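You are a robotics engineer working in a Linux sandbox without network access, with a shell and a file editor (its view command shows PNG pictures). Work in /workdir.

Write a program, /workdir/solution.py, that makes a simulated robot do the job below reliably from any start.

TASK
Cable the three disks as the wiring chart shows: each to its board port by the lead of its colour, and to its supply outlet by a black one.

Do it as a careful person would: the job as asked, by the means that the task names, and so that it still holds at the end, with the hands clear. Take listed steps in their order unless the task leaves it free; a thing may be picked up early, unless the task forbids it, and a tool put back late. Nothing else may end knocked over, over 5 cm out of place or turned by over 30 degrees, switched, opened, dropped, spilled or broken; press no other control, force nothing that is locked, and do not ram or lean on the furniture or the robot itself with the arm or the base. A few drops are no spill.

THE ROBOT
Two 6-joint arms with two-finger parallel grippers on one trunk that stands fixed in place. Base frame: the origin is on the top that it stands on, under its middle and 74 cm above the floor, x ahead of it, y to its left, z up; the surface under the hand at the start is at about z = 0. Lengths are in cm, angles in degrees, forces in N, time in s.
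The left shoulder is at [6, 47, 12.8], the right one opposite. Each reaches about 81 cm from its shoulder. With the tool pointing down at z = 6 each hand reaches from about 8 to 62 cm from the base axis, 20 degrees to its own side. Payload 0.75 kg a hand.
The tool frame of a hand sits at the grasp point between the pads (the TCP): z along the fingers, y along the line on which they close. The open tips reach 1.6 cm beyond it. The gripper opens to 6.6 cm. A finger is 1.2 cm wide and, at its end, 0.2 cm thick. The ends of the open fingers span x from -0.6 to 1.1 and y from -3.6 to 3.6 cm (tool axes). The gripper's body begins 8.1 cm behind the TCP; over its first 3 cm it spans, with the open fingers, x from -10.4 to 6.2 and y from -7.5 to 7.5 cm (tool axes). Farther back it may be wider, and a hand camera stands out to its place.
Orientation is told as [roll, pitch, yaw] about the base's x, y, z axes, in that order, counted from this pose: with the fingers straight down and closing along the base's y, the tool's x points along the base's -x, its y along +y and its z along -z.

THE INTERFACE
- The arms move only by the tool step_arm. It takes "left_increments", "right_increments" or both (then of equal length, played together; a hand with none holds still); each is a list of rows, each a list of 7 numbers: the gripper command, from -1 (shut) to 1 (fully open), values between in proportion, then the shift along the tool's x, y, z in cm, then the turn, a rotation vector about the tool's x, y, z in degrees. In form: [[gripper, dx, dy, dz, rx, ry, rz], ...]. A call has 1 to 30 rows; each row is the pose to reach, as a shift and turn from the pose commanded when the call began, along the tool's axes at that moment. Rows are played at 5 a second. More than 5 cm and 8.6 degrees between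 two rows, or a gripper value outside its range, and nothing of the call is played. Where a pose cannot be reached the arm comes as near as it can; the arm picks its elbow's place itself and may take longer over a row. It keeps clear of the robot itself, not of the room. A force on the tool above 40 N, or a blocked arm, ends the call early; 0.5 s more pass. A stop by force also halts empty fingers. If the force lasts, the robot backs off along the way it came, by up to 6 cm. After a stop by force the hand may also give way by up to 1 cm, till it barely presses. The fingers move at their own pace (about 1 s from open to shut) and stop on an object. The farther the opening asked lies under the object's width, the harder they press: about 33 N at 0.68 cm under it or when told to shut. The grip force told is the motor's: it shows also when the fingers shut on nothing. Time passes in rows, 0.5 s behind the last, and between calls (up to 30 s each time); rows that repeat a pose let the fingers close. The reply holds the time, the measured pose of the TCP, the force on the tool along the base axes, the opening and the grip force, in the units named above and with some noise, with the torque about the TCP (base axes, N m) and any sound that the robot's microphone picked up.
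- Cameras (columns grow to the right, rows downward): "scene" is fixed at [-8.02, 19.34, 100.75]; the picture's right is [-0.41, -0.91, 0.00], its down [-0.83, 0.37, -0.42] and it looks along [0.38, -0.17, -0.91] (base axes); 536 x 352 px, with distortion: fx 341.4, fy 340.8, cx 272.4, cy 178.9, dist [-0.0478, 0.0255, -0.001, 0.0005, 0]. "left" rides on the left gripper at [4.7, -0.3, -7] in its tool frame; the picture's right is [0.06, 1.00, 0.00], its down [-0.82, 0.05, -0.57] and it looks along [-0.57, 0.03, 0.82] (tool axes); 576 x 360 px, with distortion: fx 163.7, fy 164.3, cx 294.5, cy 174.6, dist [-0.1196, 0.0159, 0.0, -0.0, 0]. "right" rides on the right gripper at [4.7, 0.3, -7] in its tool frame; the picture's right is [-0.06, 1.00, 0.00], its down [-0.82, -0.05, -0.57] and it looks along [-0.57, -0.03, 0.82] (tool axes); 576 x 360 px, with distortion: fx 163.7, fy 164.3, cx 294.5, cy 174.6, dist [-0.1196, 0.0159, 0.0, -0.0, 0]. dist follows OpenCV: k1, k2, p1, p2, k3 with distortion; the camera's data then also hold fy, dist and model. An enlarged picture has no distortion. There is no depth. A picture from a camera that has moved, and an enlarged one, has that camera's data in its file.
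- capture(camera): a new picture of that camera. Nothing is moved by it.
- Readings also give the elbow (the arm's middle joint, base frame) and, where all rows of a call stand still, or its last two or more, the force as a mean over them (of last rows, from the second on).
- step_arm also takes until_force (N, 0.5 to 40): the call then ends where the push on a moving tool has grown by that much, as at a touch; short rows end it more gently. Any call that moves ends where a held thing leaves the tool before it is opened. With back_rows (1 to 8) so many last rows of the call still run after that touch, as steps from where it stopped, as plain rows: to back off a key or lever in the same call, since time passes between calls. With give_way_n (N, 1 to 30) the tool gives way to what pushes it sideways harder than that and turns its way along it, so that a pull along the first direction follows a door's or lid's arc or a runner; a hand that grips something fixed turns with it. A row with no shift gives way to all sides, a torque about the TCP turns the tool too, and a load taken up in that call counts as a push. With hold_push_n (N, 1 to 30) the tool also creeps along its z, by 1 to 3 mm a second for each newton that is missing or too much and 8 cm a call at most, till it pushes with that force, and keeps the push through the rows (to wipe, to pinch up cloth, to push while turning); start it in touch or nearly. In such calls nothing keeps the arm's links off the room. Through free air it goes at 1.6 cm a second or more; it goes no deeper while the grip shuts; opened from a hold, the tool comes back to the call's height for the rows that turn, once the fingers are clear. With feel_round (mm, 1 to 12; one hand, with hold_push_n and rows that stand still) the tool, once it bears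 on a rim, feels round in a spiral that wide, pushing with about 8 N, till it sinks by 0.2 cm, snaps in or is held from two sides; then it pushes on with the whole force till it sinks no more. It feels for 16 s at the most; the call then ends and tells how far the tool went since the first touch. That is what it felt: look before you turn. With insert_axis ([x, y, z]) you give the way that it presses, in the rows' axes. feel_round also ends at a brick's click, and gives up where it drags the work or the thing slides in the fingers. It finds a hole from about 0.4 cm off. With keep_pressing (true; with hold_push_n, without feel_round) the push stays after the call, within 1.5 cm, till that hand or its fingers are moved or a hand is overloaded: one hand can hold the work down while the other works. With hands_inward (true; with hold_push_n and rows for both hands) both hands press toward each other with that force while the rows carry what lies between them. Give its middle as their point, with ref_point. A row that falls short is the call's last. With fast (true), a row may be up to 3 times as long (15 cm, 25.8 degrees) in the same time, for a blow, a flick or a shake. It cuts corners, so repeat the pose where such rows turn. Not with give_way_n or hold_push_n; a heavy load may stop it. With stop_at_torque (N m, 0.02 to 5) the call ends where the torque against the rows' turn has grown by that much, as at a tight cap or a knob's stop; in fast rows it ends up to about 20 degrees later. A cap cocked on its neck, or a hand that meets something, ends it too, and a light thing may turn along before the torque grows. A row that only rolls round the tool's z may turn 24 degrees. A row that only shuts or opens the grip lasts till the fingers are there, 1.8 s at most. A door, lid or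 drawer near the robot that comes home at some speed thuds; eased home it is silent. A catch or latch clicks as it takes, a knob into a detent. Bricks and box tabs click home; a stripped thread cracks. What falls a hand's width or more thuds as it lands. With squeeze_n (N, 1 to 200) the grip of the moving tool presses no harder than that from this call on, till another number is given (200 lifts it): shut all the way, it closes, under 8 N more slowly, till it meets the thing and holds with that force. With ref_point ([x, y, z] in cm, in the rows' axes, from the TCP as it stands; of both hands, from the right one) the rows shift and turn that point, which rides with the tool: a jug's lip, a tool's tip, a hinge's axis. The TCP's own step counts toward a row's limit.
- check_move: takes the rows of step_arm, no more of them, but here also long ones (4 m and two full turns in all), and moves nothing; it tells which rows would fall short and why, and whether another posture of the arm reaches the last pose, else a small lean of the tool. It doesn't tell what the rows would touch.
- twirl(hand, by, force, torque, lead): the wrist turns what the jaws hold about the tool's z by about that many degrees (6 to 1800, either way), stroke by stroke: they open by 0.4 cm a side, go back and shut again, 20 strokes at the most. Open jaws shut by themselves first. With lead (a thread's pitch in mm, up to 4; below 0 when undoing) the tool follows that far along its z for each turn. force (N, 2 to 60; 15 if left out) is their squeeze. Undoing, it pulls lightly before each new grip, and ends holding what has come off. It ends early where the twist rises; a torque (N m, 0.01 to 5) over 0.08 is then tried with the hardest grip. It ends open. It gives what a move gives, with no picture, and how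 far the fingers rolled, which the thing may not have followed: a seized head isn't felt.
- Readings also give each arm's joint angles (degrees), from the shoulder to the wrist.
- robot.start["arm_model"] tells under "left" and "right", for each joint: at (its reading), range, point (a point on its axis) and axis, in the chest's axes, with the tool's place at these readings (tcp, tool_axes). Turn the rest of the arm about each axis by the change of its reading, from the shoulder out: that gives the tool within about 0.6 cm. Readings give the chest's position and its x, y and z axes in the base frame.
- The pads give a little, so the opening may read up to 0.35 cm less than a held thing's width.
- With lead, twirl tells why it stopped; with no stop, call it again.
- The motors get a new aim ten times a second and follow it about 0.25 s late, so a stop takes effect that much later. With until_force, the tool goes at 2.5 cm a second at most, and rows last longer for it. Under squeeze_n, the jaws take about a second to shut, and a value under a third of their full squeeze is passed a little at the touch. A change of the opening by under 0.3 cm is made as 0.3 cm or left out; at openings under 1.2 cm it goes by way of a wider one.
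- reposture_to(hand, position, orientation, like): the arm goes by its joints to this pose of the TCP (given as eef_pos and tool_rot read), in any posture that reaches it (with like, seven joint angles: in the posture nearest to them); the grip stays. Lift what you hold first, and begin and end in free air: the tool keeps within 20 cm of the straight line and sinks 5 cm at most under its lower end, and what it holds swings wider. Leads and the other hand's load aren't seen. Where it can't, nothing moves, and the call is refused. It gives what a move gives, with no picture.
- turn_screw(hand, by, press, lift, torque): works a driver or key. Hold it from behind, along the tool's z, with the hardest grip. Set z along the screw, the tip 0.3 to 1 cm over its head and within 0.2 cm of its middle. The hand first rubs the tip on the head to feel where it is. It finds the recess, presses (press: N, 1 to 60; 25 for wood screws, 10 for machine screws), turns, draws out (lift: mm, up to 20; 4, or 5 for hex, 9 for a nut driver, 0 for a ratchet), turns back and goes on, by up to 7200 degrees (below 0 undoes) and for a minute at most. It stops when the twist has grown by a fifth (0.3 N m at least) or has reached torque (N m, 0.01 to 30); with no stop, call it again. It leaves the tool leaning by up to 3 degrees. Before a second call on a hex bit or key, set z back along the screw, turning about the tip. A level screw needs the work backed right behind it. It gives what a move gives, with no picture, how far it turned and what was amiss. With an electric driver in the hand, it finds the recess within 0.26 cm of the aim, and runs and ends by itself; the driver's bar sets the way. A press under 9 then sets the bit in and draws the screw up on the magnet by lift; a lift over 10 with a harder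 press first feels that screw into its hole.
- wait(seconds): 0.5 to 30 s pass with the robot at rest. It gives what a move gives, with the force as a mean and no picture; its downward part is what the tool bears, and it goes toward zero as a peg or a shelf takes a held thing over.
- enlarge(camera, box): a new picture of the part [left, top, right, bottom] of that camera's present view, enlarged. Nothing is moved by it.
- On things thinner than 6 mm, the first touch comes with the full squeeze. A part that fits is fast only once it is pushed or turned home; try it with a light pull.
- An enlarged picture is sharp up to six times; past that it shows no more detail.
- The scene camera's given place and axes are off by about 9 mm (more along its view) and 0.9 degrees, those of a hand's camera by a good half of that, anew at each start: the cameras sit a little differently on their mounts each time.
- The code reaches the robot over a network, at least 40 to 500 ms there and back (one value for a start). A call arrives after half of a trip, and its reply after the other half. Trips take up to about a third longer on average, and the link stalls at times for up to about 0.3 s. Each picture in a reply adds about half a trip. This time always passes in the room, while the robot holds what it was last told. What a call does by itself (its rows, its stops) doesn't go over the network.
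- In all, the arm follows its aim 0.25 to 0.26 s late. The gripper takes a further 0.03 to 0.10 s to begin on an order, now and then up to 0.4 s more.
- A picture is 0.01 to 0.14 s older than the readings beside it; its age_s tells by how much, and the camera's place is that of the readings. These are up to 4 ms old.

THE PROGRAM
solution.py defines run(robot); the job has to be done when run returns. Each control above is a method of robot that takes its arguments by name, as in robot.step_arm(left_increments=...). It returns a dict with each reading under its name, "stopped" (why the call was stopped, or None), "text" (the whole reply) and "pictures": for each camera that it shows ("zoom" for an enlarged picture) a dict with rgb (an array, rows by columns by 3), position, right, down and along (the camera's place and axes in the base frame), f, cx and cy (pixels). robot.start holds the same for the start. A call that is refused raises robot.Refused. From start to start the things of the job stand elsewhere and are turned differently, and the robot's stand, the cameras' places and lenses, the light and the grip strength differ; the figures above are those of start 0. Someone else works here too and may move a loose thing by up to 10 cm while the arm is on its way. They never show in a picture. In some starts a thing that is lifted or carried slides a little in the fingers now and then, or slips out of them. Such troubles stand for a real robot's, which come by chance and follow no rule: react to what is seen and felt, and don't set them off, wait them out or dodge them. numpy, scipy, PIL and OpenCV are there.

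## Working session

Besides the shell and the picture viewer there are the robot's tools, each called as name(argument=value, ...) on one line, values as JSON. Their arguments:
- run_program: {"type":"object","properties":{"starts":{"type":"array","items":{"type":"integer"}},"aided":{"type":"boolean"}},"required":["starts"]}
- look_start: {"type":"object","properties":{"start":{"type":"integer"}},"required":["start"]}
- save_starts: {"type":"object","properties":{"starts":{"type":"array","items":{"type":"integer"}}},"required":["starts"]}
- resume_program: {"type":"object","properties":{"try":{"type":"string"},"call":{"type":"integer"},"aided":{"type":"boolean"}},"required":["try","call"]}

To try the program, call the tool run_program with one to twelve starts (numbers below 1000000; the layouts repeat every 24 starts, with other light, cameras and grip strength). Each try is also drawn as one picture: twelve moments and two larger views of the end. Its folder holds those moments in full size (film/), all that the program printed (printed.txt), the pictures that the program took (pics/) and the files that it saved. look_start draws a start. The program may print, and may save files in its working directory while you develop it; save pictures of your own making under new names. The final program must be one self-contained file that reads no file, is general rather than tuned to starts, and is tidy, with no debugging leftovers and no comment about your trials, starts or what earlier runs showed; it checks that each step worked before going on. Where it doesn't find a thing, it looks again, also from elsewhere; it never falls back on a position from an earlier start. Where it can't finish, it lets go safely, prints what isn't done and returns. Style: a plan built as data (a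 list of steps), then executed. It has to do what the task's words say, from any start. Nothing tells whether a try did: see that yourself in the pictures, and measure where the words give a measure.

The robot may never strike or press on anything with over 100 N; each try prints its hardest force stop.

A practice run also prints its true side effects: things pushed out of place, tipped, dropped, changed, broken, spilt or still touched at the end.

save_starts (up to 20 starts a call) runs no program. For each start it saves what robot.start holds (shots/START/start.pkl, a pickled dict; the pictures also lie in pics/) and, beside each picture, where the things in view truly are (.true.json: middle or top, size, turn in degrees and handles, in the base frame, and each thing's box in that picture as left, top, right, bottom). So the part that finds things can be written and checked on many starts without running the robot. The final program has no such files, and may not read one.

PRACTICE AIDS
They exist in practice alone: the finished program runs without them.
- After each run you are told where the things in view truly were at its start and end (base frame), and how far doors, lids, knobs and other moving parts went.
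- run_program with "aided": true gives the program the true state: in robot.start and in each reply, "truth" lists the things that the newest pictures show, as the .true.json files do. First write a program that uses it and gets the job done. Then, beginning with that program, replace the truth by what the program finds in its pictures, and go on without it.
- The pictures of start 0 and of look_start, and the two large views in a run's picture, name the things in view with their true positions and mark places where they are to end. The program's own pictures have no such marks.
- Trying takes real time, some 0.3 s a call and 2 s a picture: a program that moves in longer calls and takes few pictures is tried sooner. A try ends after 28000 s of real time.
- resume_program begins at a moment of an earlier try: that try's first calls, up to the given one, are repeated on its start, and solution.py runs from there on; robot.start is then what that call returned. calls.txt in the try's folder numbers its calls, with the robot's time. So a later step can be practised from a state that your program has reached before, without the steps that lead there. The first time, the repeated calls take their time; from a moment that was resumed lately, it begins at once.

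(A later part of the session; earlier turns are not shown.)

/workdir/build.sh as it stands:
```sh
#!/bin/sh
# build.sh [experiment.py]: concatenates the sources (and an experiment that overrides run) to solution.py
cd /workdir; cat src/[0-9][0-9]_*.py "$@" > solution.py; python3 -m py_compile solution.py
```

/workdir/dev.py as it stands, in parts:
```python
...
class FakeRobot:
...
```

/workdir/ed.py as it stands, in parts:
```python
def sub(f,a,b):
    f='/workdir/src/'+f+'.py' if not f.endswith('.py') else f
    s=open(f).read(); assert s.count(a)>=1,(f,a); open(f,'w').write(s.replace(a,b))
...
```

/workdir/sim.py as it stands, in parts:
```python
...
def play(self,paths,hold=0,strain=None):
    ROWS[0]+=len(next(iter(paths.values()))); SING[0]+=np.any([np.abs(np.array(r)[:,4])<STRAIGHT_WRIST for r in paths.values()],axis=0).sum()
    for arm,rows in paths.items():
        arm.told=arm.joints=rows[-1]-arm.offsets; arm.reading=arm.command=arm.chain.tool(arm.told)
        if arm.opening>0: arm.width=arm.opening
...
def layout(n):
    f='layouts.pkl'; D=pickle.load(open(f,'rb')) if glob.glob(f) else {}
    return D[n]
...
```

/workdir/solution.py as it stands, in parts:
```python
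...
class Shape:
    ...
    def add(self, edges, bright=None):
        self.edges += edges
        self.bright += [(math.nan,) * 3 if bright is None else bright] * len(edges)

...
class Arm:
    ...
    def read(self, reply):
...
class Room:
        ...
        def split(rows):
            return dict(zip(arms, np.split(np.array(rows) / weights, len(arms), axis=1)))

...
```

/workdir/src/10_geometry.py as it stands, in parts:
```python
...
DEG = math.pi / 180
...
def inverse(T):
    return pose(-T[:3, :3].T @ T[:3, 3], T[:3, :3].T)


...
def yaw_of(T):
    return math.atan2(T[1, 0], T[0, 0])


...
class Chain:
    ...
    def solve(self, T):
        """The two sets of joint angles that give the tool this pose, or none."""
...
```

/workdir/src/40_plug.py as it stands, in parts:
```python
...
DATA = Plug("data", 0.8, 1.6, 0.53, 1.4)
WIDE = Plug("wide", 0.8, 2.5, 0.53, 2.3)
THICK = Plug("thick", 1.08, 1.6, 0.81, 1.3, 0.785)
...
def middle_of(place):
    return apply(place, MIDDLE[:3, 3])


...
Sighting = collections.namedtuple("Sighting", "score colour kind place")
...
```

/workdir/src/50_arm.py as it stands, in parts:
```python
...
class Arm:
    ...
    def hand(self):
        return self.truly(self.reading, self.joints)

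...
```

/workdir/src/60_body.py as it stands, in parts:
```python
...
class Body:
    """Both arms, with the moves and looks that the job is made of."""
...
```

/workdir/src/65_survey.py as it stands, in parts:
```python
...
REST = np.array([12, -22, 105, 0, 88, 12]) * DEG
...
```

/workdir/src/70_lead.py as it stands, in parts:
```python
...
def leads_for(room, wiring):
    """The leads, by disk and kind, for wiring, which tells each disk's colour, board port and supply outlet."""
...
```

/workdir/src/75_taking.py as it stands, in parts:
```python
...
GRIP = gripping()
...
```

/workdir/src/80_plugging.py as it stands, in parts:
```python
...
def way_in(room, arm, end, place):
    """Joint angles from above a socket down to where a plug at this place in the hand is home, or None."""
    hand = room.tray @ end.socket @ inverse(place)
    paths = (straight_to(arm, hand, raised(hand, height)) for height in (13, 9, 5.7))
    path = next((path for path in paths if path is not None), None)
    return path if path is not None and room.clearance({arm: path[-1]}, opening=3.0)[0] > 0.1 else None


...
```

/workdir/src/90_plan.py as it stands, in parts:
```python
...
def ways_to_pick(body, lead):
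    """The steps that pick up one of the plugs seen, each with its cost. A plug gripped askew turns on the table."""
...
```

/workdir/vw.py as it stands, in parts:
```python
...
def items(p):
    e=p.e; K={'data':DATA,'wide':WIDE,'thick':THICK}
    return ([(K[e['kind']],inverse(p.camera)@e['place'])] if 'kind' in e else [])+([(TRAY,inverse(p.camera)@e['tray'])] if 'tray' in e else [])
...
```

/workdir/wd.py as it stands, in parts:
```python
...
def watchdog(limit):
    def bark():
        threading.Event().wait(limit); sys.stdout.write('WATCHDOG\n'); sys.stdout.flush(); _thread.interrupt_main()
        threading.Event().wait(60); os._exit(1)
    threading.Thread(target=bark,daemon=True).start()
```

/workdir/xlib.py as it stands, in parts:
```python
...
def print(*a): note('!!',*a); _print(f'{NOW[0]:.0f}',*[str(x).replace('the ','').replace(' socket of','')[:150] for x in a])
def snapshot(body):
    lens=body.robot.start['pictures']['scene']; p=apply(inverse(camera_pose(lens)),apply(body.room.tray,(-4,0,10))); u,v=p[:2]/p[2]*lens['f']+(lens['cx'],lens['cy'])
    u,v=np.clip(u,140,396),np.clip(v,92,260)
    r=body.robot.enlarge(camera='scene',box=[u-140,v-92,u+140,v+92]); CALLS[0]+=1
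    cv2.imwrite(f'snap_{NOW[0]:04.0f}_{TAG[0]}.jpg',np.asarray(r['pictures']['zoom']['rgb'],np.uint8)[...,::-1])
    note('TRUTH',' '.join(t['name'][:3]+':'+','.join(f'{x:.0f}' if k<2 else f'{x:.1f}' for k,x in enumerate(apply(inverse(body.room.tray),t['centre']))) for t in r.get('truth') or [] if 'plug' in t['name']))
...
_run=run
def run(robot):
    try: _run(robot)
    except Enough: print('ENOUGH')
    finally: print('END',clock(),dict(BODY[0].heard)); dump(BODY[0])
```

```bash
cd /workdir && cat src/30_tray.py src/40_plug.py src/45_chart.py
```

```text
# ---------------------------------------------------------------- the tray

# Tray frame: origin on the table under the row of board ports, x toward the disks, y to the left.
PLATE = (-11.06, 11.83, -16.47, 16.47, 0.0, 0.86)
BOARD = (-10.38, 3.58, 0.72, 15.70, 1.63, 1.79)
SUPPLY = (-10.35, -0.44, -15.67, -2.23, 0.86, 7.10)
HEAT_SINK = (-9.39, -5.8, 9.07, 13.0, 1.79, 3.24)
PORT_Y = (12.7, 8.2, 3.7)
OUTLET_Y = (-4.51, -9.01, -13.51)
DISK_Y = (10.5, 0.0, -10.5)
DISK_X, DISK_TOP = 8.89, 11.15


def level_rectangle(x0, x1, y0, y1, z):
    return [(x0, y0, z), (x0, y1, z), (x1, y1, z), (x1, y0, z)]


def tray_shape():
    shape = Shape()
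    for box in (PLATE, BOARD, SUPPLY):
        shape.add_box(box)
    shape.boxes.append(HEAT_SINK)
    for y in PORT_Y:
        shape.add_label(level_rectangle(-3.51, -1.27, y - 1.12, y + 1.12, BOARD[5]))
        shape.add_box((-0.43, 0.43, y - 0.9, y + 0.9, BOARD[5], 2.65))
    for y in OUTLET_Y:
        shape.add_label(level_rectangle(-5.41, -3.37, y - 1.01, y + 1.01, SUPPLY[5]))
        shape.boxes.append((-2.63, -1.47, y - 0.9, y + 0.9, SUPPLY[5], 7.96))
    for y in DISK_Y:
        shape.add_label([(8.41, y + side * 3.02, z) for side, z in ((-1, 3.14), (1, 3.14), (1, 10.71), (-1, 10.71))])
        shape.add_box((8.42, 9.36, y - 3.5, y + 3.5, 2.72, DISK_TOP))
        shape.add_box((8.13, 9.65, y - 3.8, y + 3.8, PLATE[5], 2.72))
        shape.add_box((8.46, 9.32, y + 0.9, y + 2.7, DISK_TOP, 11.99))
        shape.boxes.append((8.46, 9.32, y - 2.75, y - 0.05, DISK_TOP, 11.99))
    return shape


TRAY, TRAY_REACHES = tray_shape(), (9, 7, 5, 4, 3, 2, 2)


def tray_features(picture):
    """Brightness and greenness, each of about unit contrast."""
    red, green, blue = np.moveaxis(picture.soft, 2, 0)
    return np.dstack([picture.soft.mean(2) / 6, (green - np.maximum(red, blue * 0.95)) / 2.0])


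def top_template(box, labels, green, step):
    """How the top of the board or the supply looks from above, and the labels' places in it."""
    middle = np.array([box[0] + box[1], box[2] + box[3]]) / 2
    x, y = (middle[k] + np.arange(-n, n + 1) * step for k, n in enumerate(
        (round((box[1] - box[0] + 1.6) / 2 / step), round((box[3] - box[2] + 1.6) / 2 / step))))
    x, y = np.meshgrid(x, y)
    inside = (x > box[0]) & (x < box[1]) & (y > box[2]) & (y < box[3])
    template = np.dstack([np.where(inside, 0.0, 0.5), np.where(inside, green, 0.0)])
    for lx, ly in labels:
        template[(np.abs(x - lx) < 1.05) & (np.abs(y - ly) < 1.05)] = (1.2, 0.0)
    return template.astype(np.float32), middle


def refit_tray(picture, tray, shift, angle):
    """The pose of a tray that is within about this shift and angle of a pose, and the fit's share."""
    slide, _ = best_slide(TRAY, picture, inverse(picture.camera) @ tray, 32)
    turn = picture.camera @ pose(rotation=rot(np.array([-slide[1], slide[0], 0]) / picture.f)) @ inverse(picture.camera)
    centre = picture.on_level(picture.size / 2, 5)
    return fit_shape(TRAY, [(picture, picture.camera)], shifted(tray, apply(turn, centre) - centre),
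                     np.array([shift] * 3 + [angle] * 3), TRAY_REACHES)


def find_tray(picture, middle):
    """The tray's pose from a picture that shows the board and the supply, and the fit's share."""
    step, size = 0.33, (130, 200)
    parts = [(BOARD, [(-2.4, y) for y in PORT_Y], 1.0), (SUPPLY, [(-4.4, y) for y in OUTLET_Y], 0.0)]
    templates = [top_template(*part, step) for part in parts]
    features, best = tray_features(picture), (-1.0,)
    for yaw in np.arange(-36, 37, 4) * DEG:
        maps = []
        for (box, _, _), (template, offset) in zip(parts, templates):
            plane = pose((*middle, box[5]), rot_z(yaw)) @ pose((*offset, 0))
            flat, _ = picture.flat(features, plane, np.add(size, template.shape[1::-1]) - 1, step)
            flat += np.random.default_rng(0).normal(0, 0.03, flat.shape).astype(np.float32)
            maps.append(cv2.matchTemplate(flat, template, cv2.TM_CCOEFF_NORMED))
        total = maps[0] + cv2.dilate(maps[1], np.ones((11, 11), np.uint8))
        row, column = np.unravel_index(total.argmax(), total.shape)
        if total[row, column] > best[0]:
            near = np.full_like(total, -1)
            window = np.s_[max(row - 5, 0):row + 6, max(column - 5, 0):column + 6]
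            near[window] = maps[1][window]
            cells = [(column, row), np.unravel_index(near.argmax(), near.shape)[::-1]]
            best = (total[row, column], [pose((*middle, 0), rot_z(yaw)) @ pose(
                (*((np.array(cell) - (np.array(size) - 1) / 2) * step), 0)) for cell in cells])
    points = [[(*label, box[5]) for label in labels] for box, labels, _ in parts]
    seen = picture.project(np.concatenate([apply(T, p) for T, p in zip(best[1], points)]))
    points, guess = np.concatenate(points), best[1][0]
    spread = np.array([2, 2, 1.5, 3 * DEG, 3 * DEG, 4 * DEG])
    d = least_squares(lambda d: np.r_[(picture.project(apply(guess @ motion(d), points)) - seen).ravel() / 2,
                                      d / spread], np.zeros(6)).x
    return fit_shape(TRAY, [(picture, picture.camera)], guess @ motion(d), spread, (7, 6, 5, 4, 3, 2, 2))


# ---------------------------------------------------------------- plugs

NOSE, LENGTH, ROUND, BEVEL = 0.745, 3.0, 0.08, 0.075
# Colours as the logarithms of red over green and of green over blue.
HUES = {"table": (0.23, 0.40), "black": (0.02, 0.05), "red": (0.85, 0.17),
        "yellow": (0.19, 1.05), "blue": (-0.55, -0.44), "green": (-0.4, 0.34)}


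def corners_of(box):
    return np.array(list(itertools.product(box[:2], box[2:4], box[4:])), float)


class Plug:
    """A kind of plug. Its frame lies at the tip of the nose, z pointing on, y along the width."""

    def __init__(self, name, thickness, width, nose_thickness, nose_width, nose=NOSE):
        self.name, self.thickness, self.width, self.nose_width = name, thickness, width, nose_width
        x, y, nx, ny = thickness / 2, width / 2, nose_thickness / 2, nose_width / 2
        self.body = corners_of((ROUND - x, x - ROUND, ROUND - y, y - ROUND, ROUND - LENGTH, -nose - ROUND))
        self.nose = np.vstack([corners_of((-nx, nx, -ny, ny, -nose, -BEVEL)),
                               corners_of((BEVEL - nx, nx - BEVEL, BEVEL - ny, ny - BEVEL, -BEVEL, 0))])
        self.tail = corners_of((-0.25, 0.25, -0.25, 0.25, -LENGTH - 1, -LENGTH))
        self.boxes = [(-x, x, -y, y, -LENGTH, -nose), (BEVEL - nx, nx - BEVEL, BEVEL - ny, ny - BEVEL, -nose - 0.1, 0),
                      (-0.35, 0.35, -0.4, 0.4, -LENGTH - 1.5, 0.1 - LENGTH)]
        self.outlines = [(self.body, ROUND), (self.nose, 0.0)]

    def sunk(self):
        """This kind with its nose out of sight in a socket."""
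        kind = copy.copy(self)
        kind.outlines, kind.boxes = self.outlines[:1], self.boxes[::2]
        return kind

    def marks(self, picture, place, spacing=5):
        """As Shape.marks, for the outlines of the body and the nose."""
        shape, eye = Shape(), inverse(place)[:3, 3]
        shape.boxes = self.boxes
        for corners, radius in self.outlines:
            hull = cv2.convexHull(picture.pixels(apply(place, corners)).astype(np.float32), returnPoints=False)
            for a, b in outline(list(corners[hull[:, 0]])):
                normal = unit(np.cross(a - eye, b - eye))
                normal *= radius * np.sign(normal @ (a - corners.mean(0)))
                if radius or max(a[2], b[2]) > -0.1:
                    shape.add([(a + normal, b + normal)])
        return shape.marks(picture, place, spacing)

    def drawn(self, R, step, half):
        """Body with tail, nose, and a ring round both, seen along z with the plug turned by R."""
        layers = []
        for parts in ((self.body + np.sign(self.body - self.body.mean(0)) * ROUND * 0.7, self.tail), (self.nose,)):
            layer = np.zeros((2 * half + 1,) * 2, np.uint8)
            for corners in parts:
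                pixels = ((corners + (0, 0, LENGTH / 2)) @ R.T)[:, :2] / step + half
                cv2.fillConvexPoly(layer, cv2.convexHull((pixels * 16).round().astype(np.int32)), 1, shift=4)
            layers.append(layer)
        both = layers[0] | layers[1]
        ring = cv2.dilate(both, disc(0.5 / step)) - cv2.dilate(both, disc(0.1 / step))
        return [np.float32(layer / max(layer.sum(), 1)) for layer in (layers[0], both - layers[0], ring)]


DATA = Plug("data", 0.8, 1.6, 0.53, 1.4)
WIDE = Plug("wide", 0.8, 2.5, 0.53, 2.3)
THICK = Plug("thick", 1.08, 1.6, 0.81, 1.3, 0.785)
MIDDLE = pose((0, 0, -LENGTH / 2))


def disc(radius):
    return cv2.getStructuringElement(cv2.MORPH_ELLIPSE, (2 * round(radius) + 1,) * 2)


def kinds_of(colour):
    return (WIDE, THICK) if colour == "black" else (DATA,)


def colour_masks(picture):
    """For each colour of a lead, and for the table, which pixels have it."""
    light = np.log(picture.soft ** 2 + 4)
    hue = light[..., :2] - light[..., 1:]
    wood = np.linalg.norm(hue - HUES["table"], axis=2) < 0.16
    level = 110.0
    if wood.mean() > 0.05:
        hue -= np.clip(np.median(hue[wood], axis=0) - HUES["table"], -0.1, 0.1)
        level = np.median(picture.rgb[wood])
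    label = np.argmin([np.linalg.norm(hue - value, axis=2) for value in HUES.values()], axis=0)
    masks = {name: label == k for k, name in enumerate(HUES)}
    dark = picture.rgb.max(2) < 0.4 * level
    masks["black"] = (masks["black"] & (picture.rgb.min(2) < 1.15 * level)) | (masks["table"] & dark)
    return {name: mask.astype(np.float32) for name, mask in masks.items()}


def match_plug(views, colour, points, choices):
    """The best of choices, pairs of a kind and a rotation, for a plug with its middle at one of points.

    views are pairs of a picture and its masks. Returns a score of up to 1, the kind and the pose."""
    step, half, centre = 0.08, 36, points.mean(0)
    scores = np.zeros((len(choices), len(points)), np.float32)
    for picture, masks in views:
        eye = picture.camera[:3, 3]
        plane = pose(centre, axes(centre - eye, picture.camera[:3, 1]))
        local = (points - eye) @ plane[:3, :3]
        cells = (local[:, :2] / local[:, 2:] * np.linalg.norm(centre - eye) / step).round().astype(int)
        reach = np.abs(cells).max()
        (own, shown), (dark, _) = (picture.flat(masks[name], plane, (2 * (half + reach) + 1,) * 2, step)
                                   for name in (colour, "black"))
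        own, dark = (np.where(shown, layer, 0.3).astype(np.float32) for layer in (own, dark))
        for row, (kind, R) in zip(scores, choices):
            body, nose, ring = kind.drawn(plane[:3, :3].T @ R, step, half)
            score = (cv2.matchTemplate(own, 0.7 * body - ring, cv2.TM_CCORR)
                     + cv2.matchTemplate(dark, 0.3 * nose, cv2.TM_CCORR))
            row += score[cells[:, 1] + reach, cells[:, 0] + reach] / len(views)
    choice, point = np.unravel_index(scores.argmax(), scores.shape)
    kind, R = choices[choice]
    return float(scores.max()), kind, pose(points[point], R) @ inverse(MIDDLE)


def grid(centre, reaches, step):
    return np.stack(np.meshgrid(*(np.arange(-reach, reach + 1e-6, step) for reach in reaches)), -1).reshape(-1, 3) + centre


def middle_of(place):
    return apply(place, MIDDLE[:3, 3])


def fit_plug(kind, pictures, guess, spread, error=0.25):
    """Fit a plug that is within about error of guess to its outline in pictures."""
    last = pictures[-1]
    reach = np.clip(error * last.f / np.linalg.norm(guess[:3, 3] - last.camera[:3, 3]), 3, 24)
    reaches = np.geomspace(reach, max(2.0, reach / 6), 6).round().astype(int)
    return fit_shape(kind, [(picture, picture.camera) for picture in pictures], guess, np.array(spread), reaches)


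def refit_plug(picture, colour, kind, guess, spread, error):
    """Fit a plug that may have shifted by error, seeking it by its colour and by its outline."""
    points = apply(guess, grid(MIDDLE[:3, 3], (0, error, error), 0.1))
    starts = [guess, match_plug([(picture, colour_masks(picture))], colour, points, [(kind, guess[:3, :3])])[2]]
    starts += [guess @ MIDDLE @ pose(rotation=rot_y(k * spread[4])) @ inverse(MIDDLE) for k in (-3, 3)]
    local = inverse(picture.camera) @ guess
    for depth in np.array([-1.5, 0, 1.5]) * spread[0]:
        place = shifted(local, unit(middle_of(local)) * depth)
        scale = middle_of(place)[2] / picture.f
        slide, _ = best_slide(kind, picture, place, round(error / scale))
        starts.append(picture.camera @ shifted(place, (*(slide * scale), 0)))
    fits = [fit_plug(kind, [picture], start, spread) for start in starts]
    best = max(fits, key=lambda fit: fit[1] - 0.04 * abs(difference(guess, fit[0])[4]) / max(spread[4], 3 * DEG))
    return fit_plug(kind, [picture], best[0], spread, 0.12)


def lying(azimuth):
    """The axes of a plug that lies flat with its nose toward azimuth."""
    return pointing(azimuth + math.pi, -90 * DEG)


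Sighting = collections.namedtuple("Sighting", "score colour kind place")
LYING_SPREAD = (0.15, 0.5, 0.5, 10 * DEG, 2 * DEG, 2 * DEG)


def plugs_on_table(picture, colours, centre, size, free):
    """Sightings of plugs in a window on the table. free tells which points may hold one."""
    step, masks, eye = 0.1, colour_masks(picture), picture.camera[:3, 3]
    plane, cells, found = pose((*centre[:2], 0.5)), (np.array(size) / step).astype(int), []
    for colour in colours:
        flat, shown = picture.flat(masks[colour], plane, cells, step)
        depth = ndimage.distance_transform_edt(cv2.morphologyEx(
            ((flat > 0.5) & shown).astype(np.uint8), cv2.MORPH_CLOSE, disc(1))) * step
        depth = cv2.GaussianBlur(depth, (0, 0), 2.0)
        peaks = (depth > 0.4) & (depth < 1.6) & (depth >= cv2.dilate(depth, disc(14)))
        for row, column in np.argwhere(peaks):
            point = apply(plane, (*((column, row) - (cells - 1) / 2) * step, 0))
            if not free(point):
                continue
            choices = [(kind, lying(azimuth * DEG)) for kind in kinds_of(colour) for azimuth in range(0, 360, 10)]
            score, kind, place = match_plug([(picture, masks)], colour, grid(point, (0.9, 0.9, 0), 0.1), choices)
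            if score > 0.5:
                ray = middle_of(place) - eye
                place = shifted(place, ray * ((kind.thickness / 2 - eye[2]) / ray[2] - 1))
                place, share = fit_plug(kind, [picture], place, LYING_SPREAD)
                found.append(Sighting(score * share, colour, kind, place))
    return found


def cables_on_table(picture, colour, centre, size, free):
    """Points of cables in a window on the table, each with the cable's azimuth there."""
    step = 0.1
    plane, cells = pose((*centre[:2], 0.25)), (np.array(size) / step).astype(int)
    flat, shown = picture.flat(colour_masks(picture)[colour], plane, cells, step)
    mask = ((flat > 0.5) & shown).astype(np.uint8)
    thick = cv2.dilate(cv2.erode(mask, disc(5)), disc(20))
    points = (np.argwhere(cv2.erode(mask, disc(1)) > thick)[:, ::-1] - (cells - 1) / 2) * step + centre[:2]
    found = []
    for point in points[np.unique((points / 2.5).round(), axis=0, return_index=True)[1]]:
        near = points[np.linalg.norm(points - point, axis=1) < 1.5]
        middle = np.r_[near.mean(0), 0.25]
        _, extents, directions = np.linalg.svd((near - middle[:2]) / math.sqrt(len(near)), full_matrices=False)
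        if extents[0] > 0.7 and extents[-1] < 0.2 and free(middle):
            found.append((middle, math.atan2(directions[0, 1], directions[0, 0])))
    return found


HANGING_SPREAD = (0.5, 0.5, 0.5, 8 * DEG, 8 * DEG, 12 * DEG)
# How a plug may be turned at the end of a bent and twisted cable.
BENDS = np.array([rot(heading(2 * math.pi * side / count) * tilt * DEG) @ rot_z(twist * DEG)
                  for tilt, count in ((0, 1), (22, 6), (44, 11), (66, 15), (88, 16))
                  for side in range(count) for twist in range(-60, 91, 30)])


def blob(views, colour, points):
    """Of points, the one at which all views show a patch of a plug's size in this colour."""
    values = []
    for picture, masks in views:
        scale = picture.f / np.linalg.norm(points.mean(0) - picture.camera[:3, 3])
        inner, outer = (cv2.GaussianBlur(masks[colour], (0, 0), size * scale) for size in (0.45, 1.8))
        pixels = picture.project(points)
        u, v = np.clip(pixels, 0, picture.size - 1).astype(int).T
        values.append(np.where(picture.shows(pixels), (inner - outer)[v, u], 0))
    return points[(np.min(values, axis=0) + np.mean(values, axis=0)).argmax()]


def hanging_plug(pictures, colour, kind, guess, space):
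    """The score and the pose of a plug that hangs at one of the points of space, from pictures from unlike sides."""
    def match(points, R, turns):
        return match_plug(views, colour, points, [(kind, R @ turn) for turn in turns])[::2]

    def small_turns(*angles):
        return [rot(np.array(turn) * DEG) for turn in itertools.product(*angles)]

    def refined(place):
        score, place = match(grid(middle_of(place), [0.8] * 3, 0.16), place[:3, :3], small_turns((-10, 0, 10), (-10, 0, 10), [0]))
        fits = [fit_plug(kind, pictures, place @ MIDDLE @ pose(rotation=turn) @ inverse(MIDDLE), HANGING_SPREAD, 0.3)
                for turn in small_turns((-7, 7), (-8, 8), (-22, 0, 22))]
        place, share = fit_plug(kind, pictures, max(fits, key=lambda fit: fit[1])[0], HANGING_SPREAD, 0.15)
        return score * share, place

    views, R = [(picture, colour_masks(picture)) for picture in pictures], guess[:3, :3]
    found = [refined(match(space, R, small_turns((-18, 0, 18), (-18, 0, 18), [0]))[1])]
    if found[0][0] < 0.45:
        found += [refined(match(grid(centre, [0.9] * 3, 0.18), R, turns)[1])
                  for centre in (middle_of(found[0][1]), blob(views, colour, space)) for turns in np.split(BENDS, [42, 108])]
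    return max(found, key=lambda fit: fit[0])
# ---------------------------------------------------------------- the wiring chart

# The chart's frame lies on the table under the middle of the card's lower edge, with x to the back.
# On the card, x runs to the right from there and y downward.
CARD = pose((0, 0, 6.95), pointing(0, 60 * DEG) @ rot_z(-90 * DEG))
STAND = (0, 17, -21.3, 21.3, 0, 7)
SHEET = (-21.2, 21.2, -30.4, 0, 0, 3)
GREEN_FIELD = (-20.0, -1.3, -9.2, -1.25)
FIELDS = [GREEN_FIELD, (1.3, 20.0, -9.2, -1.25)] + [(x - 4.65, x + 4.65, -25.9, -20.2) for x in (-12.7, 0, 12.7)]
DATA_LINES, POWER_LINES = (-14.85, -2.15, 10.55), (-10.6, 2.1, 14.8)
PORT_LINES, OUTLET_LINES = (-17.45, -12.8, -8.1), (5.5, 11.5, 17.5)
LINES_FROM, LINES_TO = -19.3, -9.5
INKS = {"paper": (1, 1, 1), "black": (0.25, 0.25, 0.25), "red": (0.9, 0.35, 0.3),
        "yellow": (1, 0.88, 0.35), "blue": (0.35, 0.55, 0.9)}


def chart_shape():
    shape = Shape()
    for field in FIELDS:
        corners = apply(CARD, level_rectangle(*field, 0))
        for a, b in outline(list(corners)):
            shape.add([(a, b)], tuple(a + b - corners.mean(0)))
    return shape


CHART = chart_shape()


def find_chart(picture, yaw):
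    """The chart's pose, or None. It is sought round each patch of the green of its board field."""
    _, _, stats, centres = cv2.connectedComponentsWithStats(colour_masks(picture)["green"].astype(np.uint8))
    field = apply(CARD, np.mean(level_rectangle(*GREEN_FIELD, 0), 0))
    spread, fits = np.array([1.5, 1.5, 0.3, 0.5 * DEG, 1 * DEG, 5 * DEG]), [(None, 0.55)]
    for centre in centres[1:][stats[1:, cv2.CC_STAT_AREA] > 600]:
        for turn in range(-30, 31, 5):
            guess = pose(picture.on_level(centre, field[2]), rot_z(yaw + turn * DEG)) @ pose(-field)
            fits.append(fit_shape(CHART, [(picture, picture.camera)], guess, spread, (16, 12, 8, 5, 3, 2, 2)))
    return max(fits, key=lambda fit: fit[1])[0]


def read_chart(picture, chart):
    """For each disk its lead's colour, its board port and its supply outlet; None if that isn't clear."""
    step, size = 0.1, (400, round((LINES_TO - LINES_FROM) / 0.1))
    flat, _ = picture.flat(picture.rgb, chart @ CARD @ pose((0, (LINES_FROM + LINES_TO) / 2, 0)), size, step)
    tint = flat / np.maximum(cv2.morphologyEx(cv2.blur(flat, (3, 3)), cv2.MORPH_CLOSE, disc(9)), 1.0)
    label = np.argmin([np.linalg.norm(tint - value, axis=2) for value in INKS.values()], axis=0)
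    inks = {name: cv2.dilate(np.uint8(label == k), disc(3)) for k, name in enumerate(INKS)}

    def joined(colour, start, end):
        """How completely a line runs down from start, across, and down again to end."""
        a, b = (round(x / step + size[0] / 2) for x in (start, end))
        ink = inks[colour]
        return max(min(ink[:row, a].mean(), ink[row, min(a, b):max(a, b) + 1].mean(), ink[row:, b].mean())
                   for row in range(4, size[1] - 4, 2))

    orders = list(itertools.permutations(range(3)))
    data = max((min(map(joined, colours, DATA_LINES, np.take(PORT_LINES, order))), colours, order)
               for colours in itertools.permutations(("red", "yellow", "blue")) for order in orders)
    power = max((min(map(joined, ["black"] * 3, POWER_LINES, np.take(OUTLET_LINES, order))), order) for order in orders)
    if min(data[0], power[0]) < 0.8:
        return None
    return {disk + 1: (data[1][disk], data[2][disk] + 1, power[1][disk] + 1) for disk in range(3)}
```

```bash
cd /workdir && cat ed.py dev.py nt.sh sp.py pv.py; python3 -m pyflakes --version; python3 - <<'E'
import ast,collections
src=open('/workdir/solution.py').read(); t=ast.parse(src); names=collections.Counter()
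for n in t.body:
    if isinstance(n,(ast.FunctionDef,ast.ClassDef)): names[n.name]+=1
    elif isinstance(n,ast.Assign):
        for x in n.targets:
            for y in ast.walk(x):
                if isinstance(y,ast.Name): names[y.id]+=1
print([k for k,v in names.items() if v>1])
E
```

```text
def sub(f,a,b):
    f='/workdir/src/'+f+'.py' if not f.endswith('.py') else f
    s=open(f).read(); assert s.count(a)>=1,(f,a); open(f,'w').write(s.replace(a,b))
def cut(f,a,b,new):
    f='/workdir/src/'+f+'.py' if not f.endswith('.py') else f
    s=open(f).read(); i=s.index(a); j=s.index(b,i+1) if b else len(s); open(f,'w').write(s[:i]+new+s[j:])
import glob,pickle,json,sys,time
exec(''.join(open(f).read() for f in sorted(glob.glob('/workdir/src/[0-9][0-9]_*.py'))))
from mont import mont
np.set_printoptions(precision=2,suppress=True,linewidth=200)
def campose(c): return pose(c['position'],Rotation.from_matrix(np.array([c['right'],c['down'],c['along']]).T).as_matrix())
def readpose(o,side): return pose(o[side+'_eef_pos'],Rotation.from_euler('xyz',o[side+'_tool_rot'],degrees=True).as_matrix()@np.diag([-1.,1,-1]))
def loadpic(f):
    c=json.load(open(f[:-4]+'.json')); c['rgb']=cv2.imread(f)[...,::-1].copy(); return Picture(c,campose(c))
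def overlay(pic,items,k=1.0,gamma=0.6):
    im=cv2.resize(((pic.rgb[...,::-1]/255.)**gamma*255).astype(np.uint8),None,fx=k,fy=k,interpolation=cv2.INTER_CUBIC)
    for j,(shape,place) in enumerate(items):
        for u,v in ((shape.marks(pic,place,3)[1]+0.5)*k-0.5).round().astype(int): im[v,u]=[(255,0,255),(255,255,0),(0,255,0)][j%3]
    return im
class FakeRobot:
    def __init__(s,n): s.start=pickle.load(open(f'/workdir/shots/{n%24}/start.pkl','rb'))
def load_survey(d,n):
    o=pickle.load(open(d+'/survey.pkl','rb')); body=Body(FakeRobot(n)); body.room.tray=o['tray']; pics=[]
    for a in body.arms:
        m=o['arms'][a.side]; a.offsets,a.bend,a.mount,a.given_mount=m['offsets'],m['bend'],m['mount'],m['given']
    for e in o['log']:
        a=getattr(body,e['side']); p=Picture(e['data'],a.truly(e['reading'],e['joints'])@a.mount); p.tag=e['tag']; p.side=e['side']; p.e=e
        p.covered=np.unpackbits(e['covered'])[:p.covered.size].reshape(p.covered.shape); pics.append(p)
    return o,body,pics
def covshow(im,p):
    k=im.shape[0]/p.covered.shape[0]; c,_=cv2.findContours(p.covered.copy(),cv2.RETR_LIST,cv2.CHAIN_APPROX_SIMPLE); cv2.drawContours(im,[(x*k).astype(np.int32) for x in c],-1,(255,255,0),1); return im
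def load_log(d,n,name='log.pkl'):
    o=pickle.load(open(d+'/'+name,'rb')); body=Body(FakeRobot(n)); body.room.tray=o['tray']; pics=[]
    for a in body.arms:
        m=o['arms'][a.side]; a.offsets,a.bend,a.mount,a.given_mount=m['offsets'],m['bend'],m['mount'],m['given']
    for e in o['log']:
        e['data'].setdefault('rgb',cv2.imdecode(e['data']['png'],1) if 'png' in e['data'] else None); p=Picture(e['data'],e['camera']); p.tag=e['tag']; p.side=e['side']; p.e=e
        p.covered=np.unpackbits(e['covered'])[:p.covered.size].reshape(p.covered.shape); pics.append(p)
    return o,body,pics
def lab(im,t): cv2.putText(im,str(t),(3,14),0,0.5,(255,0,255),1); return im
#!/bin/sh
# nt.sh DIR from to [pattern-to-drop]
awk -F/ -v a=$2 -v b=$3 '$1>=a && $1<=b' /workdir/runs/$1/notes.txt | grep -v -E "${4:-TRUTH|err |push }" | sed -E 's/ +/ /g; s/\[ /[/g; s/t=[0-9]+ real=[0-9]+ cpu=[0-9]+//; s/the //g' | cut -c1-${5:-150}
import cv2,glob,sys
from mont import mont
ims=[]
for a in sys.argv[2:]:
    n,ts=a.split(':'); fs=sorted(glob.glob(f'runs/{sys.argv[1]}_start{n}/snap_*.jpg'))
    for t in map(int,ts.split(',')):
        f=min(fs,key=lambda f:abs(int(f.split('snap_')[1][:4])-t))
        im=((cv2.imread(f)/255.)**0.6*255).astype('uint8'); cv2.putText(im,n+':'+f.split('snap_')[1][:-4],(3,14),0,0.5,(255,0,255),1); ims.append(im)
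mont(ims,cols=3)
from dev import *
# pv.py run start:id,id start:id ...   (id = LOG count as in notes, i.e. 1-based)
ims=[]; K={'data':DATA,'wide':WIDE,'thick':THICK}; sc=0.7
for a in sys.argv[2:]:
    n,ids=a.split(':'); o=pickle.load(open(f'runs/{sys.argv[1]}_start{n}/log.pkl','rb'))
    for i in map(int,ids.split(',')):
        e=o['log'][i-1]; e['data']['rgb']=cv2.imdecode(e['data']['png'],1); p=Picture(e['data'],e['camera'])
        items=([(K[e['kind']],inverse(p.camera)@e['place'])] if 'kind' in e else [])+([(TRAY,inverse(p.camera)@e['tray'])] if 'tray' in e else [])
        ims.append(lab(cv2.resize(overlay(p,items,1.0,0.6),None,fx=sc,fy=sc,interpolation=cv2.INTER_AREA),f"{n}:{i} {e['tag']} {e['side'][0]}"))
mont(ims,cols=4)
['ROUND']
python3.13: No module named pyflakes
```

```bash
cd /workdir && export OMP_NUM_THREADS=1 && python3 - <<'E'
from ed import *
sub('40_plug','ROUND','RADIUS')
sub('xlib.py','def snapshot(body):','def snapshot(body,trouble=False):')
sub('xlib.py',"    try: _run(robot)\n","    watchdog(6600)\n    try: _run(robot)\n")
sub('xlib.py',"    except Enough: print('ENOUGH')","    except (Enough,KeyboardInterrupt): print('ENOUGH')")
E
cat > chk.py <<'E'
import ast,collections,builtins,sys,symtable
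src=open('/workdir/solution.py').read(); t=ast.parse(src); names=collections.Counter()
for n in t.body:
    if isinstance(n,(ast.FunctionDef,ast.ClassDef)): names[n.name]+=1
    elif isinstance(n,ast.Assign):
        for x in n.targets:
            for y in ast.walk(x):
                if isinstance(y,ast.Name): names[y.id]+=1
    elif isinstance(n,(ast.Import,ast.ImportFrom)):
        for a in n.names: names[(a.asname or a.name).split('.')[0]]+=1
print('twice',[k for k,v in names.items() if v>1])
used=set()
def walk(tab):
    for s in tab.get_symbols():
        if s.is_referenced() and (s.is_global() or tab.get_type()=='module'): used.add(s.get_name())
    for c in tab.get_children(): walk(c)
walk(symtable.symtable(src,'s','exec'))
print('undefined',sorted(u for u in used if u not in names and not hasattr(builtins,u)))
print('unused',sorted(k for k in names if k not in used))
attrs={n.attr for n in ast.walk(t) if isinstance(n,ast.Attribute) and isinstance(n.ctx,ast.Load)}
print('unused methods',[f.name for c in t.body if isinstance(c,ast.ClassDef) for f in c.body if isinstance(f,ast.FunctionDef) and f.name not in attrs and not f.name.startswith('__')])
print('unread attrs',sorted({n.attr for n in ast.walk(t) if isinstance(n,ast.Attribute) and isinstance(n.ctx,ast.Store)}-attrs))
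E
./build.sh; python3 chk.py
(timeout 500 python3 sim.py "(1,2,3,4,16)" v > s1.txt 2>&1 &) ; timeout 500 python3 sim.py "(6,7,8,11,21)" v > s2.txt 2>&1; sleep 5; cat s1.txt s2.txt
```

```text
twice []
undefined ['LOG', 'TAG', 'U6', 'clock', 'count', 'note', 'side', 'snapshot', 'tilt', 'twist', 'x']
unused ['run']
unused methods []
unread attrs []
1 [31.16 -6.34] 21s rows 3234 singular 39
   yel2: pick-l1 take-r0 plug-r0 plug-l1
   blu3: pick-l1 take-r0 plug-r0 plug-l1
   bla3: pick-r1 hand-l1 take-r0 plug-r0 hand-r1 plug-r1
   bla2: pick-r1 hand-l1 take-r0 plug-r0 hand-r1 plug-r1
   bla1: pick-r1 take-l0 plug-l0 plug-r1
   red1: pick-l0 take-r1 plug-l0 plug-r1
2 [28.07 -5.75] 32s rows 3327 singular 60
   yel2: pick-l1 take-r0 !!the right arm can't get at the hanging plug @take/find_in_reach
   blu3: pick-l1 take-r0 plug-r0 plug-l1
   bla3: pick-r1 hand-l1 take-r0 plug-r0 hand-r1 plug-r1
   bla2: pick-r1 take-l0[5s] plug-l0[7s] plug-r1
   bla1: pick-r1 take-l0 plug-l0 plug-r1
   red1: pick-l0 take-r1 plug-l0 plug-r1
3 [32.22 -7.33] 28s rows 3779 singular 55
   yel2: pick-l1 take-r0 plug-r0 plug-l1
   blu3: pick-l1 take-r0 plug-r0 plug-l1
   bla3: pick-r1 hand-l1 take-r0 plug-r0 hand-r1 plug-r1
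   bla2: pick-r1 hand-l1 take-r0 plug-r0 hand-r1 plug-r1
   bla1: pick-l0 take-r1 let_-l0 take-l0 plug-l0 plug-r1
   red1: pick-l0 take-r1 plug-l0 plug-r1
4 [36.78  0.38] 19s rows 3335 singular 47
   yel2: pick-l1 take-r0 plug-r0 plug-l1
   blu3: pick-l1 take-r0 plug-r0 plug-l1
   bla3: pick-r1 hand-l1 take-r0 plug-r0 hand-r1 plug-r1
   bla2: pick-r1 take-l0 plug-l0 plug-r1
   bla1: pick-r1 take-l0 plug-l0 plug-r1
   red1: pick-l1 hand-r1 take-l0 plug-l0 hand-l1 plug-l1
16 [ 28.24 -26.62] 17s rows 2315 singular 23
   yel2: pick-l0 take-r1 let_-l0 hand-l1 take-r0 plug-r0 hand-r1 plug-r1
   blu3: pick-l0 take-r1 let_-l0 hand-l1 take-r0 plug-r0 hand-r1 plug-r1
   bla3: !!there is no way to fit it @plan_lead
   bla2: !!there is no way to fit it @plan_lead
   bla1: !!there is no way to fit it @plan_lead
   red1: pick-r1 hand-l1 take-r0 plug-r0 hand-r1 plug-r1
6 [27.93  0.53] 28s rows 3410 singular 66
   yel2: pick-l1 take-r0 plug-r0 plug-l1
   blu3: pick-l1 take-r0 plug-r0 plug-l1
   bla3: pick-r1 hand-l1 take-r0 plug-r0 hand-r1 plug-r1
   bla2: pick-r1 take-l0 plug-l0[7s] plug-r1
   bla1: pick-r1 take-l0 plug-l0 plug-r1
   red1: pick-l1 hand-r1 take-l0 plug-l0 hand-l1 plug-l1
7 [ 32.37 -10.37] 26s rows 3272 singular 83
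   yel2: pick-l1 take-r0 plug-r0 plug-l1
   blu3: pick-l1 take-r0 plug-r0 plug-l1
   bla3: pick-r1 hand-l1 take-r0 plug-r0 hand-r1 plug-r1
   bla2: pick-r1 hand-l1 take-r0 plug-r0 hand-r1 plug-r1
   bla1: pick-r1 take-l0 plug-l0 plug-r1
   red1: pick-l0 take-r1 plug-l0 plug-r1
8 [27.61 -5.89] 20s rows 2901 singular 23
   yel2: pick-l1 take-r0 plug-r0 plug-l1
   blu3: pick-l1 take-r0 plug-r0 plug-l1
   bla3: pick-r1 hand-l1 take-r0 plug-r0 hand-r1 plug-r1
   bla2: pick-r1 hand-l1 take-r0 plug-r0 hand-r1 plug-r1
   bla1: !!there is no way to fit it @plan_lead
   red1: pick-l0 take-r1 plug-l0 plug-r1
11 [28.49 -0.32] 24s rows 2907 singular 38
   yel2: pick-l1 take-r0 plug-r0 plug-l1
   blu3: pick-l1 take-r0 plug-r0 plug-l1
   bla3: pick-r1 hand-l1 take-r0 plug-r0 hand-r1 plug-r1
   bla2: pick-r1 take-l0 plug-l0[7s] plug-r1
   bla1: !!there is no way to fit it @plan_lead
   red1: pick-l1 hand-r1 take-l0 plug-l0 hand-l1 plug-l1
21 [26.35 -6.33] 20s rows 2826 singular 28
   yel2: pick-l1 take-r0 plug-r0 plug-l1
   blu3: pick-l1 take-r0 plug-r0 plug-l1
   bla3: pick-r1 hand-l1 take-r0 plug-r0 hand-r1 plug-r1
   bla2: pick-r1 hand-l1 take-r0 plug-r0 hand-r1 plug-r1
   bla1: !!there is no way to fit it @plan_lead
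   red1: pick-l0 take-r1 plug-l0 plug-r1
```

```bash
cd /workdir && export OMP_NUM_THREADS=1 && cat > t33.py <<'E'
import sys; sys.argv=['x']
from sim import *
for n in (16,):
    tray,chart,plugs=layout(n); body=Body(FakeRobot(n)); room=body.room; room.tray,room.chart=tray,chart
    print(tray[:3,3],yaw_of(tray)/DEG)
    body.plugs=[Sighting(s,c,{'data':DATA,'wide':WIDE,'thick':THICK}[k],T) for s,c,k,T in plugs]
    print([(p.colour,p.kind.name,middle_of(p.place).round(1)) for p in body.plugs])
    for arm in body.arms: play(body,{arm:REST[None]})
    leads=leads_for(room,{1:('red',1,1),2:('yellow',2,2),3:('blue',3,3)})
    for k,lead in leads.items():
        for end in lead.ends:
            for arm in body.arms:
                p=way_in(room,arm,end,inverse(GRIP)); hand=room.tray@end.socket@GRIP
                print(end.name,arm.side,None if p is None else len(p),[(q/DEG).round() for q in arm.chain.solve(hand@inverse(arm.bend))][:1])
    body.plugs=[p for p in body.plugs if p.colour=='black']
    print(len(list(ways_to_pick(body,leads[1,'power']))))
import json
for n in range(24):
    t=json.load(open(glob.glob(f'shots/{n}/pics/*scene.true.json')[0])); t=t if isinstance(t,list) else t.get('things',t)
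    print(n,[(x['name'],np.round(x.get('centre',x.get('top')),0).tolist(),x.get('turn')) for x in t if 'tray' in x['name'].lower()])
E
timeout 200 python3 t33.py
```

```text
[ 28.24 -26.62  -0.  ] 7.87391627837034
[('red', 'data', array([17.1, -2.7,  0.4])), ('red', 'data', array([21.4, -0.4,  0.4])), ('black', 'wide', array([ 21.2, -50. ,   0.4])), ('black', 'thick', array([ 25.6, -51.8,   0.6])), ('yellow', 'data', array([31.9, -4.3,  0.4])), ('yellow', 'data', array([36.6, -5.3,  0.4])), ('black', 'wide', array([ 31.5, -49.4,   0.4])), ('black', 'thick', array([ 36.3, -49.6,   0.6])), ('blue', 'data', array([51.4, -6.5,  0.4])), ('blue', 'data', array([56.2, -6.5,  0.4]))]
the data socket of disk 1 left None []
the data socket of disk 1 right 10 [array([ 67.,   4., 115., -61.,  49.,  97.])]
board port 1 left None []
board port 1 right 10 [array([ 82.,  11., 129., -71.,  51., 127.])]
the power socket of disk 1 left None []
the power socket of disk 1 right 10 [array([ 64.,  -0., 121., -62.,  46.,  97.])]
supply outlet 1 left None []
supply outlet 1 right None [array([ 70., -29., 157., -67.,  47., 109.])]
the data socket of disk 2 left None []
the data socket of disk 2 right 10 [array([ 55., -11., 133., -65.,  38.,  94.])]
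board port 2 left None []
board port 2 right 10 [array([ 79.,   5., 138., -76.,  48., 131.])]
the power socket of disk 2 left None []
the power socket of disk 2 right 10 [array([ 50., -15., 137., -65.,  34.,  90.])]
supply outlet 2 left None []
supply outlet 2 right None [array([ 59., -40., 163., -65.,  41.,  97.])]
the data socket of disk 3 left None []
the data socket of disk 3 right 10 [array([ 34., -23., 144., -59.,  23.,  74.])]
board port 3 left None []
board port 3 right 10 [array([ 75.,  -1., 146., -80.,  46., 134.])]
the power socket of disk 3 left None []
the power socket of disk 3 right 10 [array([ 25., -26., 146., -49.,  17.,  59.])]
supply outlet 3 left None []
supply outlet 3 right None [array([ 37., -51., 167., -52.,  28.,  68.])]
70
0 []
1 []
2 []
3 []
4 []
5 []
6 []
7 []
8 []
9 []
10 []
11 []
12 []
13 []
14 []
15 []
16 []
17 []
18 []
19 []
20 []
21 []
22 []
23 []
```

```bash
cd /workdir && export OMP_NUM_THREADS=1 && python3 - <<'E'
import json,glob,numpy as np
t=json.load(open(glob.glob(f'shots/16/pics/*scene.true.json')[0])); 
t=t if isinstance(t,list) else t.get('things',t)
for x in t: print(x)
E
```

```text
{'name': 'red data lead', 'centre': [14.9, 6.6, 0.2], 'corners': [[16.3, -1.1, 0.4], [20.5, 1.2, 0.4], [13.5, 12.7, 0.2], [10.6, 11.1, 0.2]], 'top_z': 0.5, 'box': [233, 275, 258, 331]}
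{'name': 'red data plug', 'centre': [17.1, -2.7, 0.4], 'size': [0.8, 1.6, 3.0], 'yaw': 118.0, 'tilt': 90, 'foot_top_z': [0.0, 0.9], 'box': [255, 264, 262, 277]}
{'name': 'red data plug', 'centre': [21.4, -0.4, 0.4], 'size': [0.8, 1.6, 3.0], 'yaw': 118.0, 'tilt': 90, 'foot_top_z': [0.0, 0.9], 'box': [235, 263, 243, 276]}
{'name': 'black power lead', 'centre': [19.9, -59.4, 0.3], 'corners': [[19.2, -65.6, 0.2], [24.9, -53.5, 0.6], [20.5, -51.7, 0.4], [16.1, -64.4, 0.2]], 'top_z': 0.6, 'box': [322, 128, 361, 152]}
{'name': 'black power plug', 'centre': [21.2, -50.0, 0.4], 'size': [0.8, 2.5, 3.0], 'yaw': -112.0, 'tilt': 90, 'foot_top_z': [0.0, 0.9], 'box': [325, 149, 334, 158]}
{'name': 'black power plug', 'centre': [25.6, -51.8, 0.6], 'size': [1.1, 1.6, 3.0], 'yaw': -112.0, 'tilt': 90, 'foot_top_z': [0.0, 1.1], 'box': [312, 142, 323, 149]}
{'name': 'yellow data lead', 'centre': [36.2, 4.3, 0.2], 'corners': [[37.0, -3.5, 0.4], [39.0, 9.8, 0.2], [35.8, 10.5, 0.2], [32.3, -2.5, 0.4]], 'top_z': 0.5, 'box': [157, 235, 209, 277]}
{'name': 'yellow data plug', 'centre': [31.9, -4.3, 0.4], 'size': [0.8, 1.6, 3.0], 'yaw': 78.0, 'tilt': 90, 'foot_top_z': [0.0, 0.9], 'box': [207, 235, 219, 246]}
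{'name': 'yellow data plug', 'centre': [36.6, -5.3, 0.4], 'size': [0.8, 1.6, 3.0], 'yaw': 78.0, 'tilt': 90, 'foot_top_z': [0.0, 0.9], 'box': [195, 226, 207, 236]}
{'name': 'black power lead', 'centre': [33.6, -58.7, 0.3], 'corners': [[35.0, -64.8, 0.2], [36.3, -51.4, 0.6], [31.5, -51.2, 0.4], [31.7, -64.7, 0.2]], 'top_z': 0.6, 'box': [288, 116, 319, 140]}
{'name': 'black power plug', 'centre': [31.5, -49.4, 0.4], 'size': [0.8, 2.5, 3.0], 'yaw': -92.0, 'tilt': 90, 'foot_top_z': [0.0, 0.9], 'box': [292, 139, 303, 146]}
{'name': 'black power plug', 'centre': [36.3, -49.6, 0.6], 'size': [1.1, 1.6, 3.0], 'yaw': -92.0, 'tilt': 90, 'foot_top_z': [0.0, 1.1], 'box': [281, 134, 289, 142]}
{'name': 'blue data lead', 'centre': [53.8, 2.7, 0.2], 'corners': [[51.4, -4.7, 0.4], [56.2, -4.7, 0.4], [55.5, 8.7, 0.2], [52.2, 8.7, 0.2]], 'top_z': 0.5, 'box': [111, 204, 157, 245]}
{'name': 'blue data plug', 'centre': [51.4, -6.5, 0.4], 'size': [0.8, 1.6, 3.0], 'yaw': 90.0, 'tilt': 90, 'foot_top_z': [0.0, 0.9], 'box': [156, 202, 167, 212]}
{'name': 'blue data plug', 'centre': [56.2, -6.5, 0.4], 'size': [0.8, 1.6, 3.0], 'yaw': 90.0, 'tilt': 90, 'foot_top_z': [0.0, 0.9], 'box': [143, 195, 154, 205]}
{'name': 'black power lead', 'centre': [43.1, -60.0, 0.3], 'corners': [[43.5, -66.2, 0.2], [46.9, -53.2, 0.6], [42.2, -52.3, 0.4], [40.3, -65.6, 0.2]], 'top_z': 0.6, 'box': [264, 106, 298, 128]}
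```

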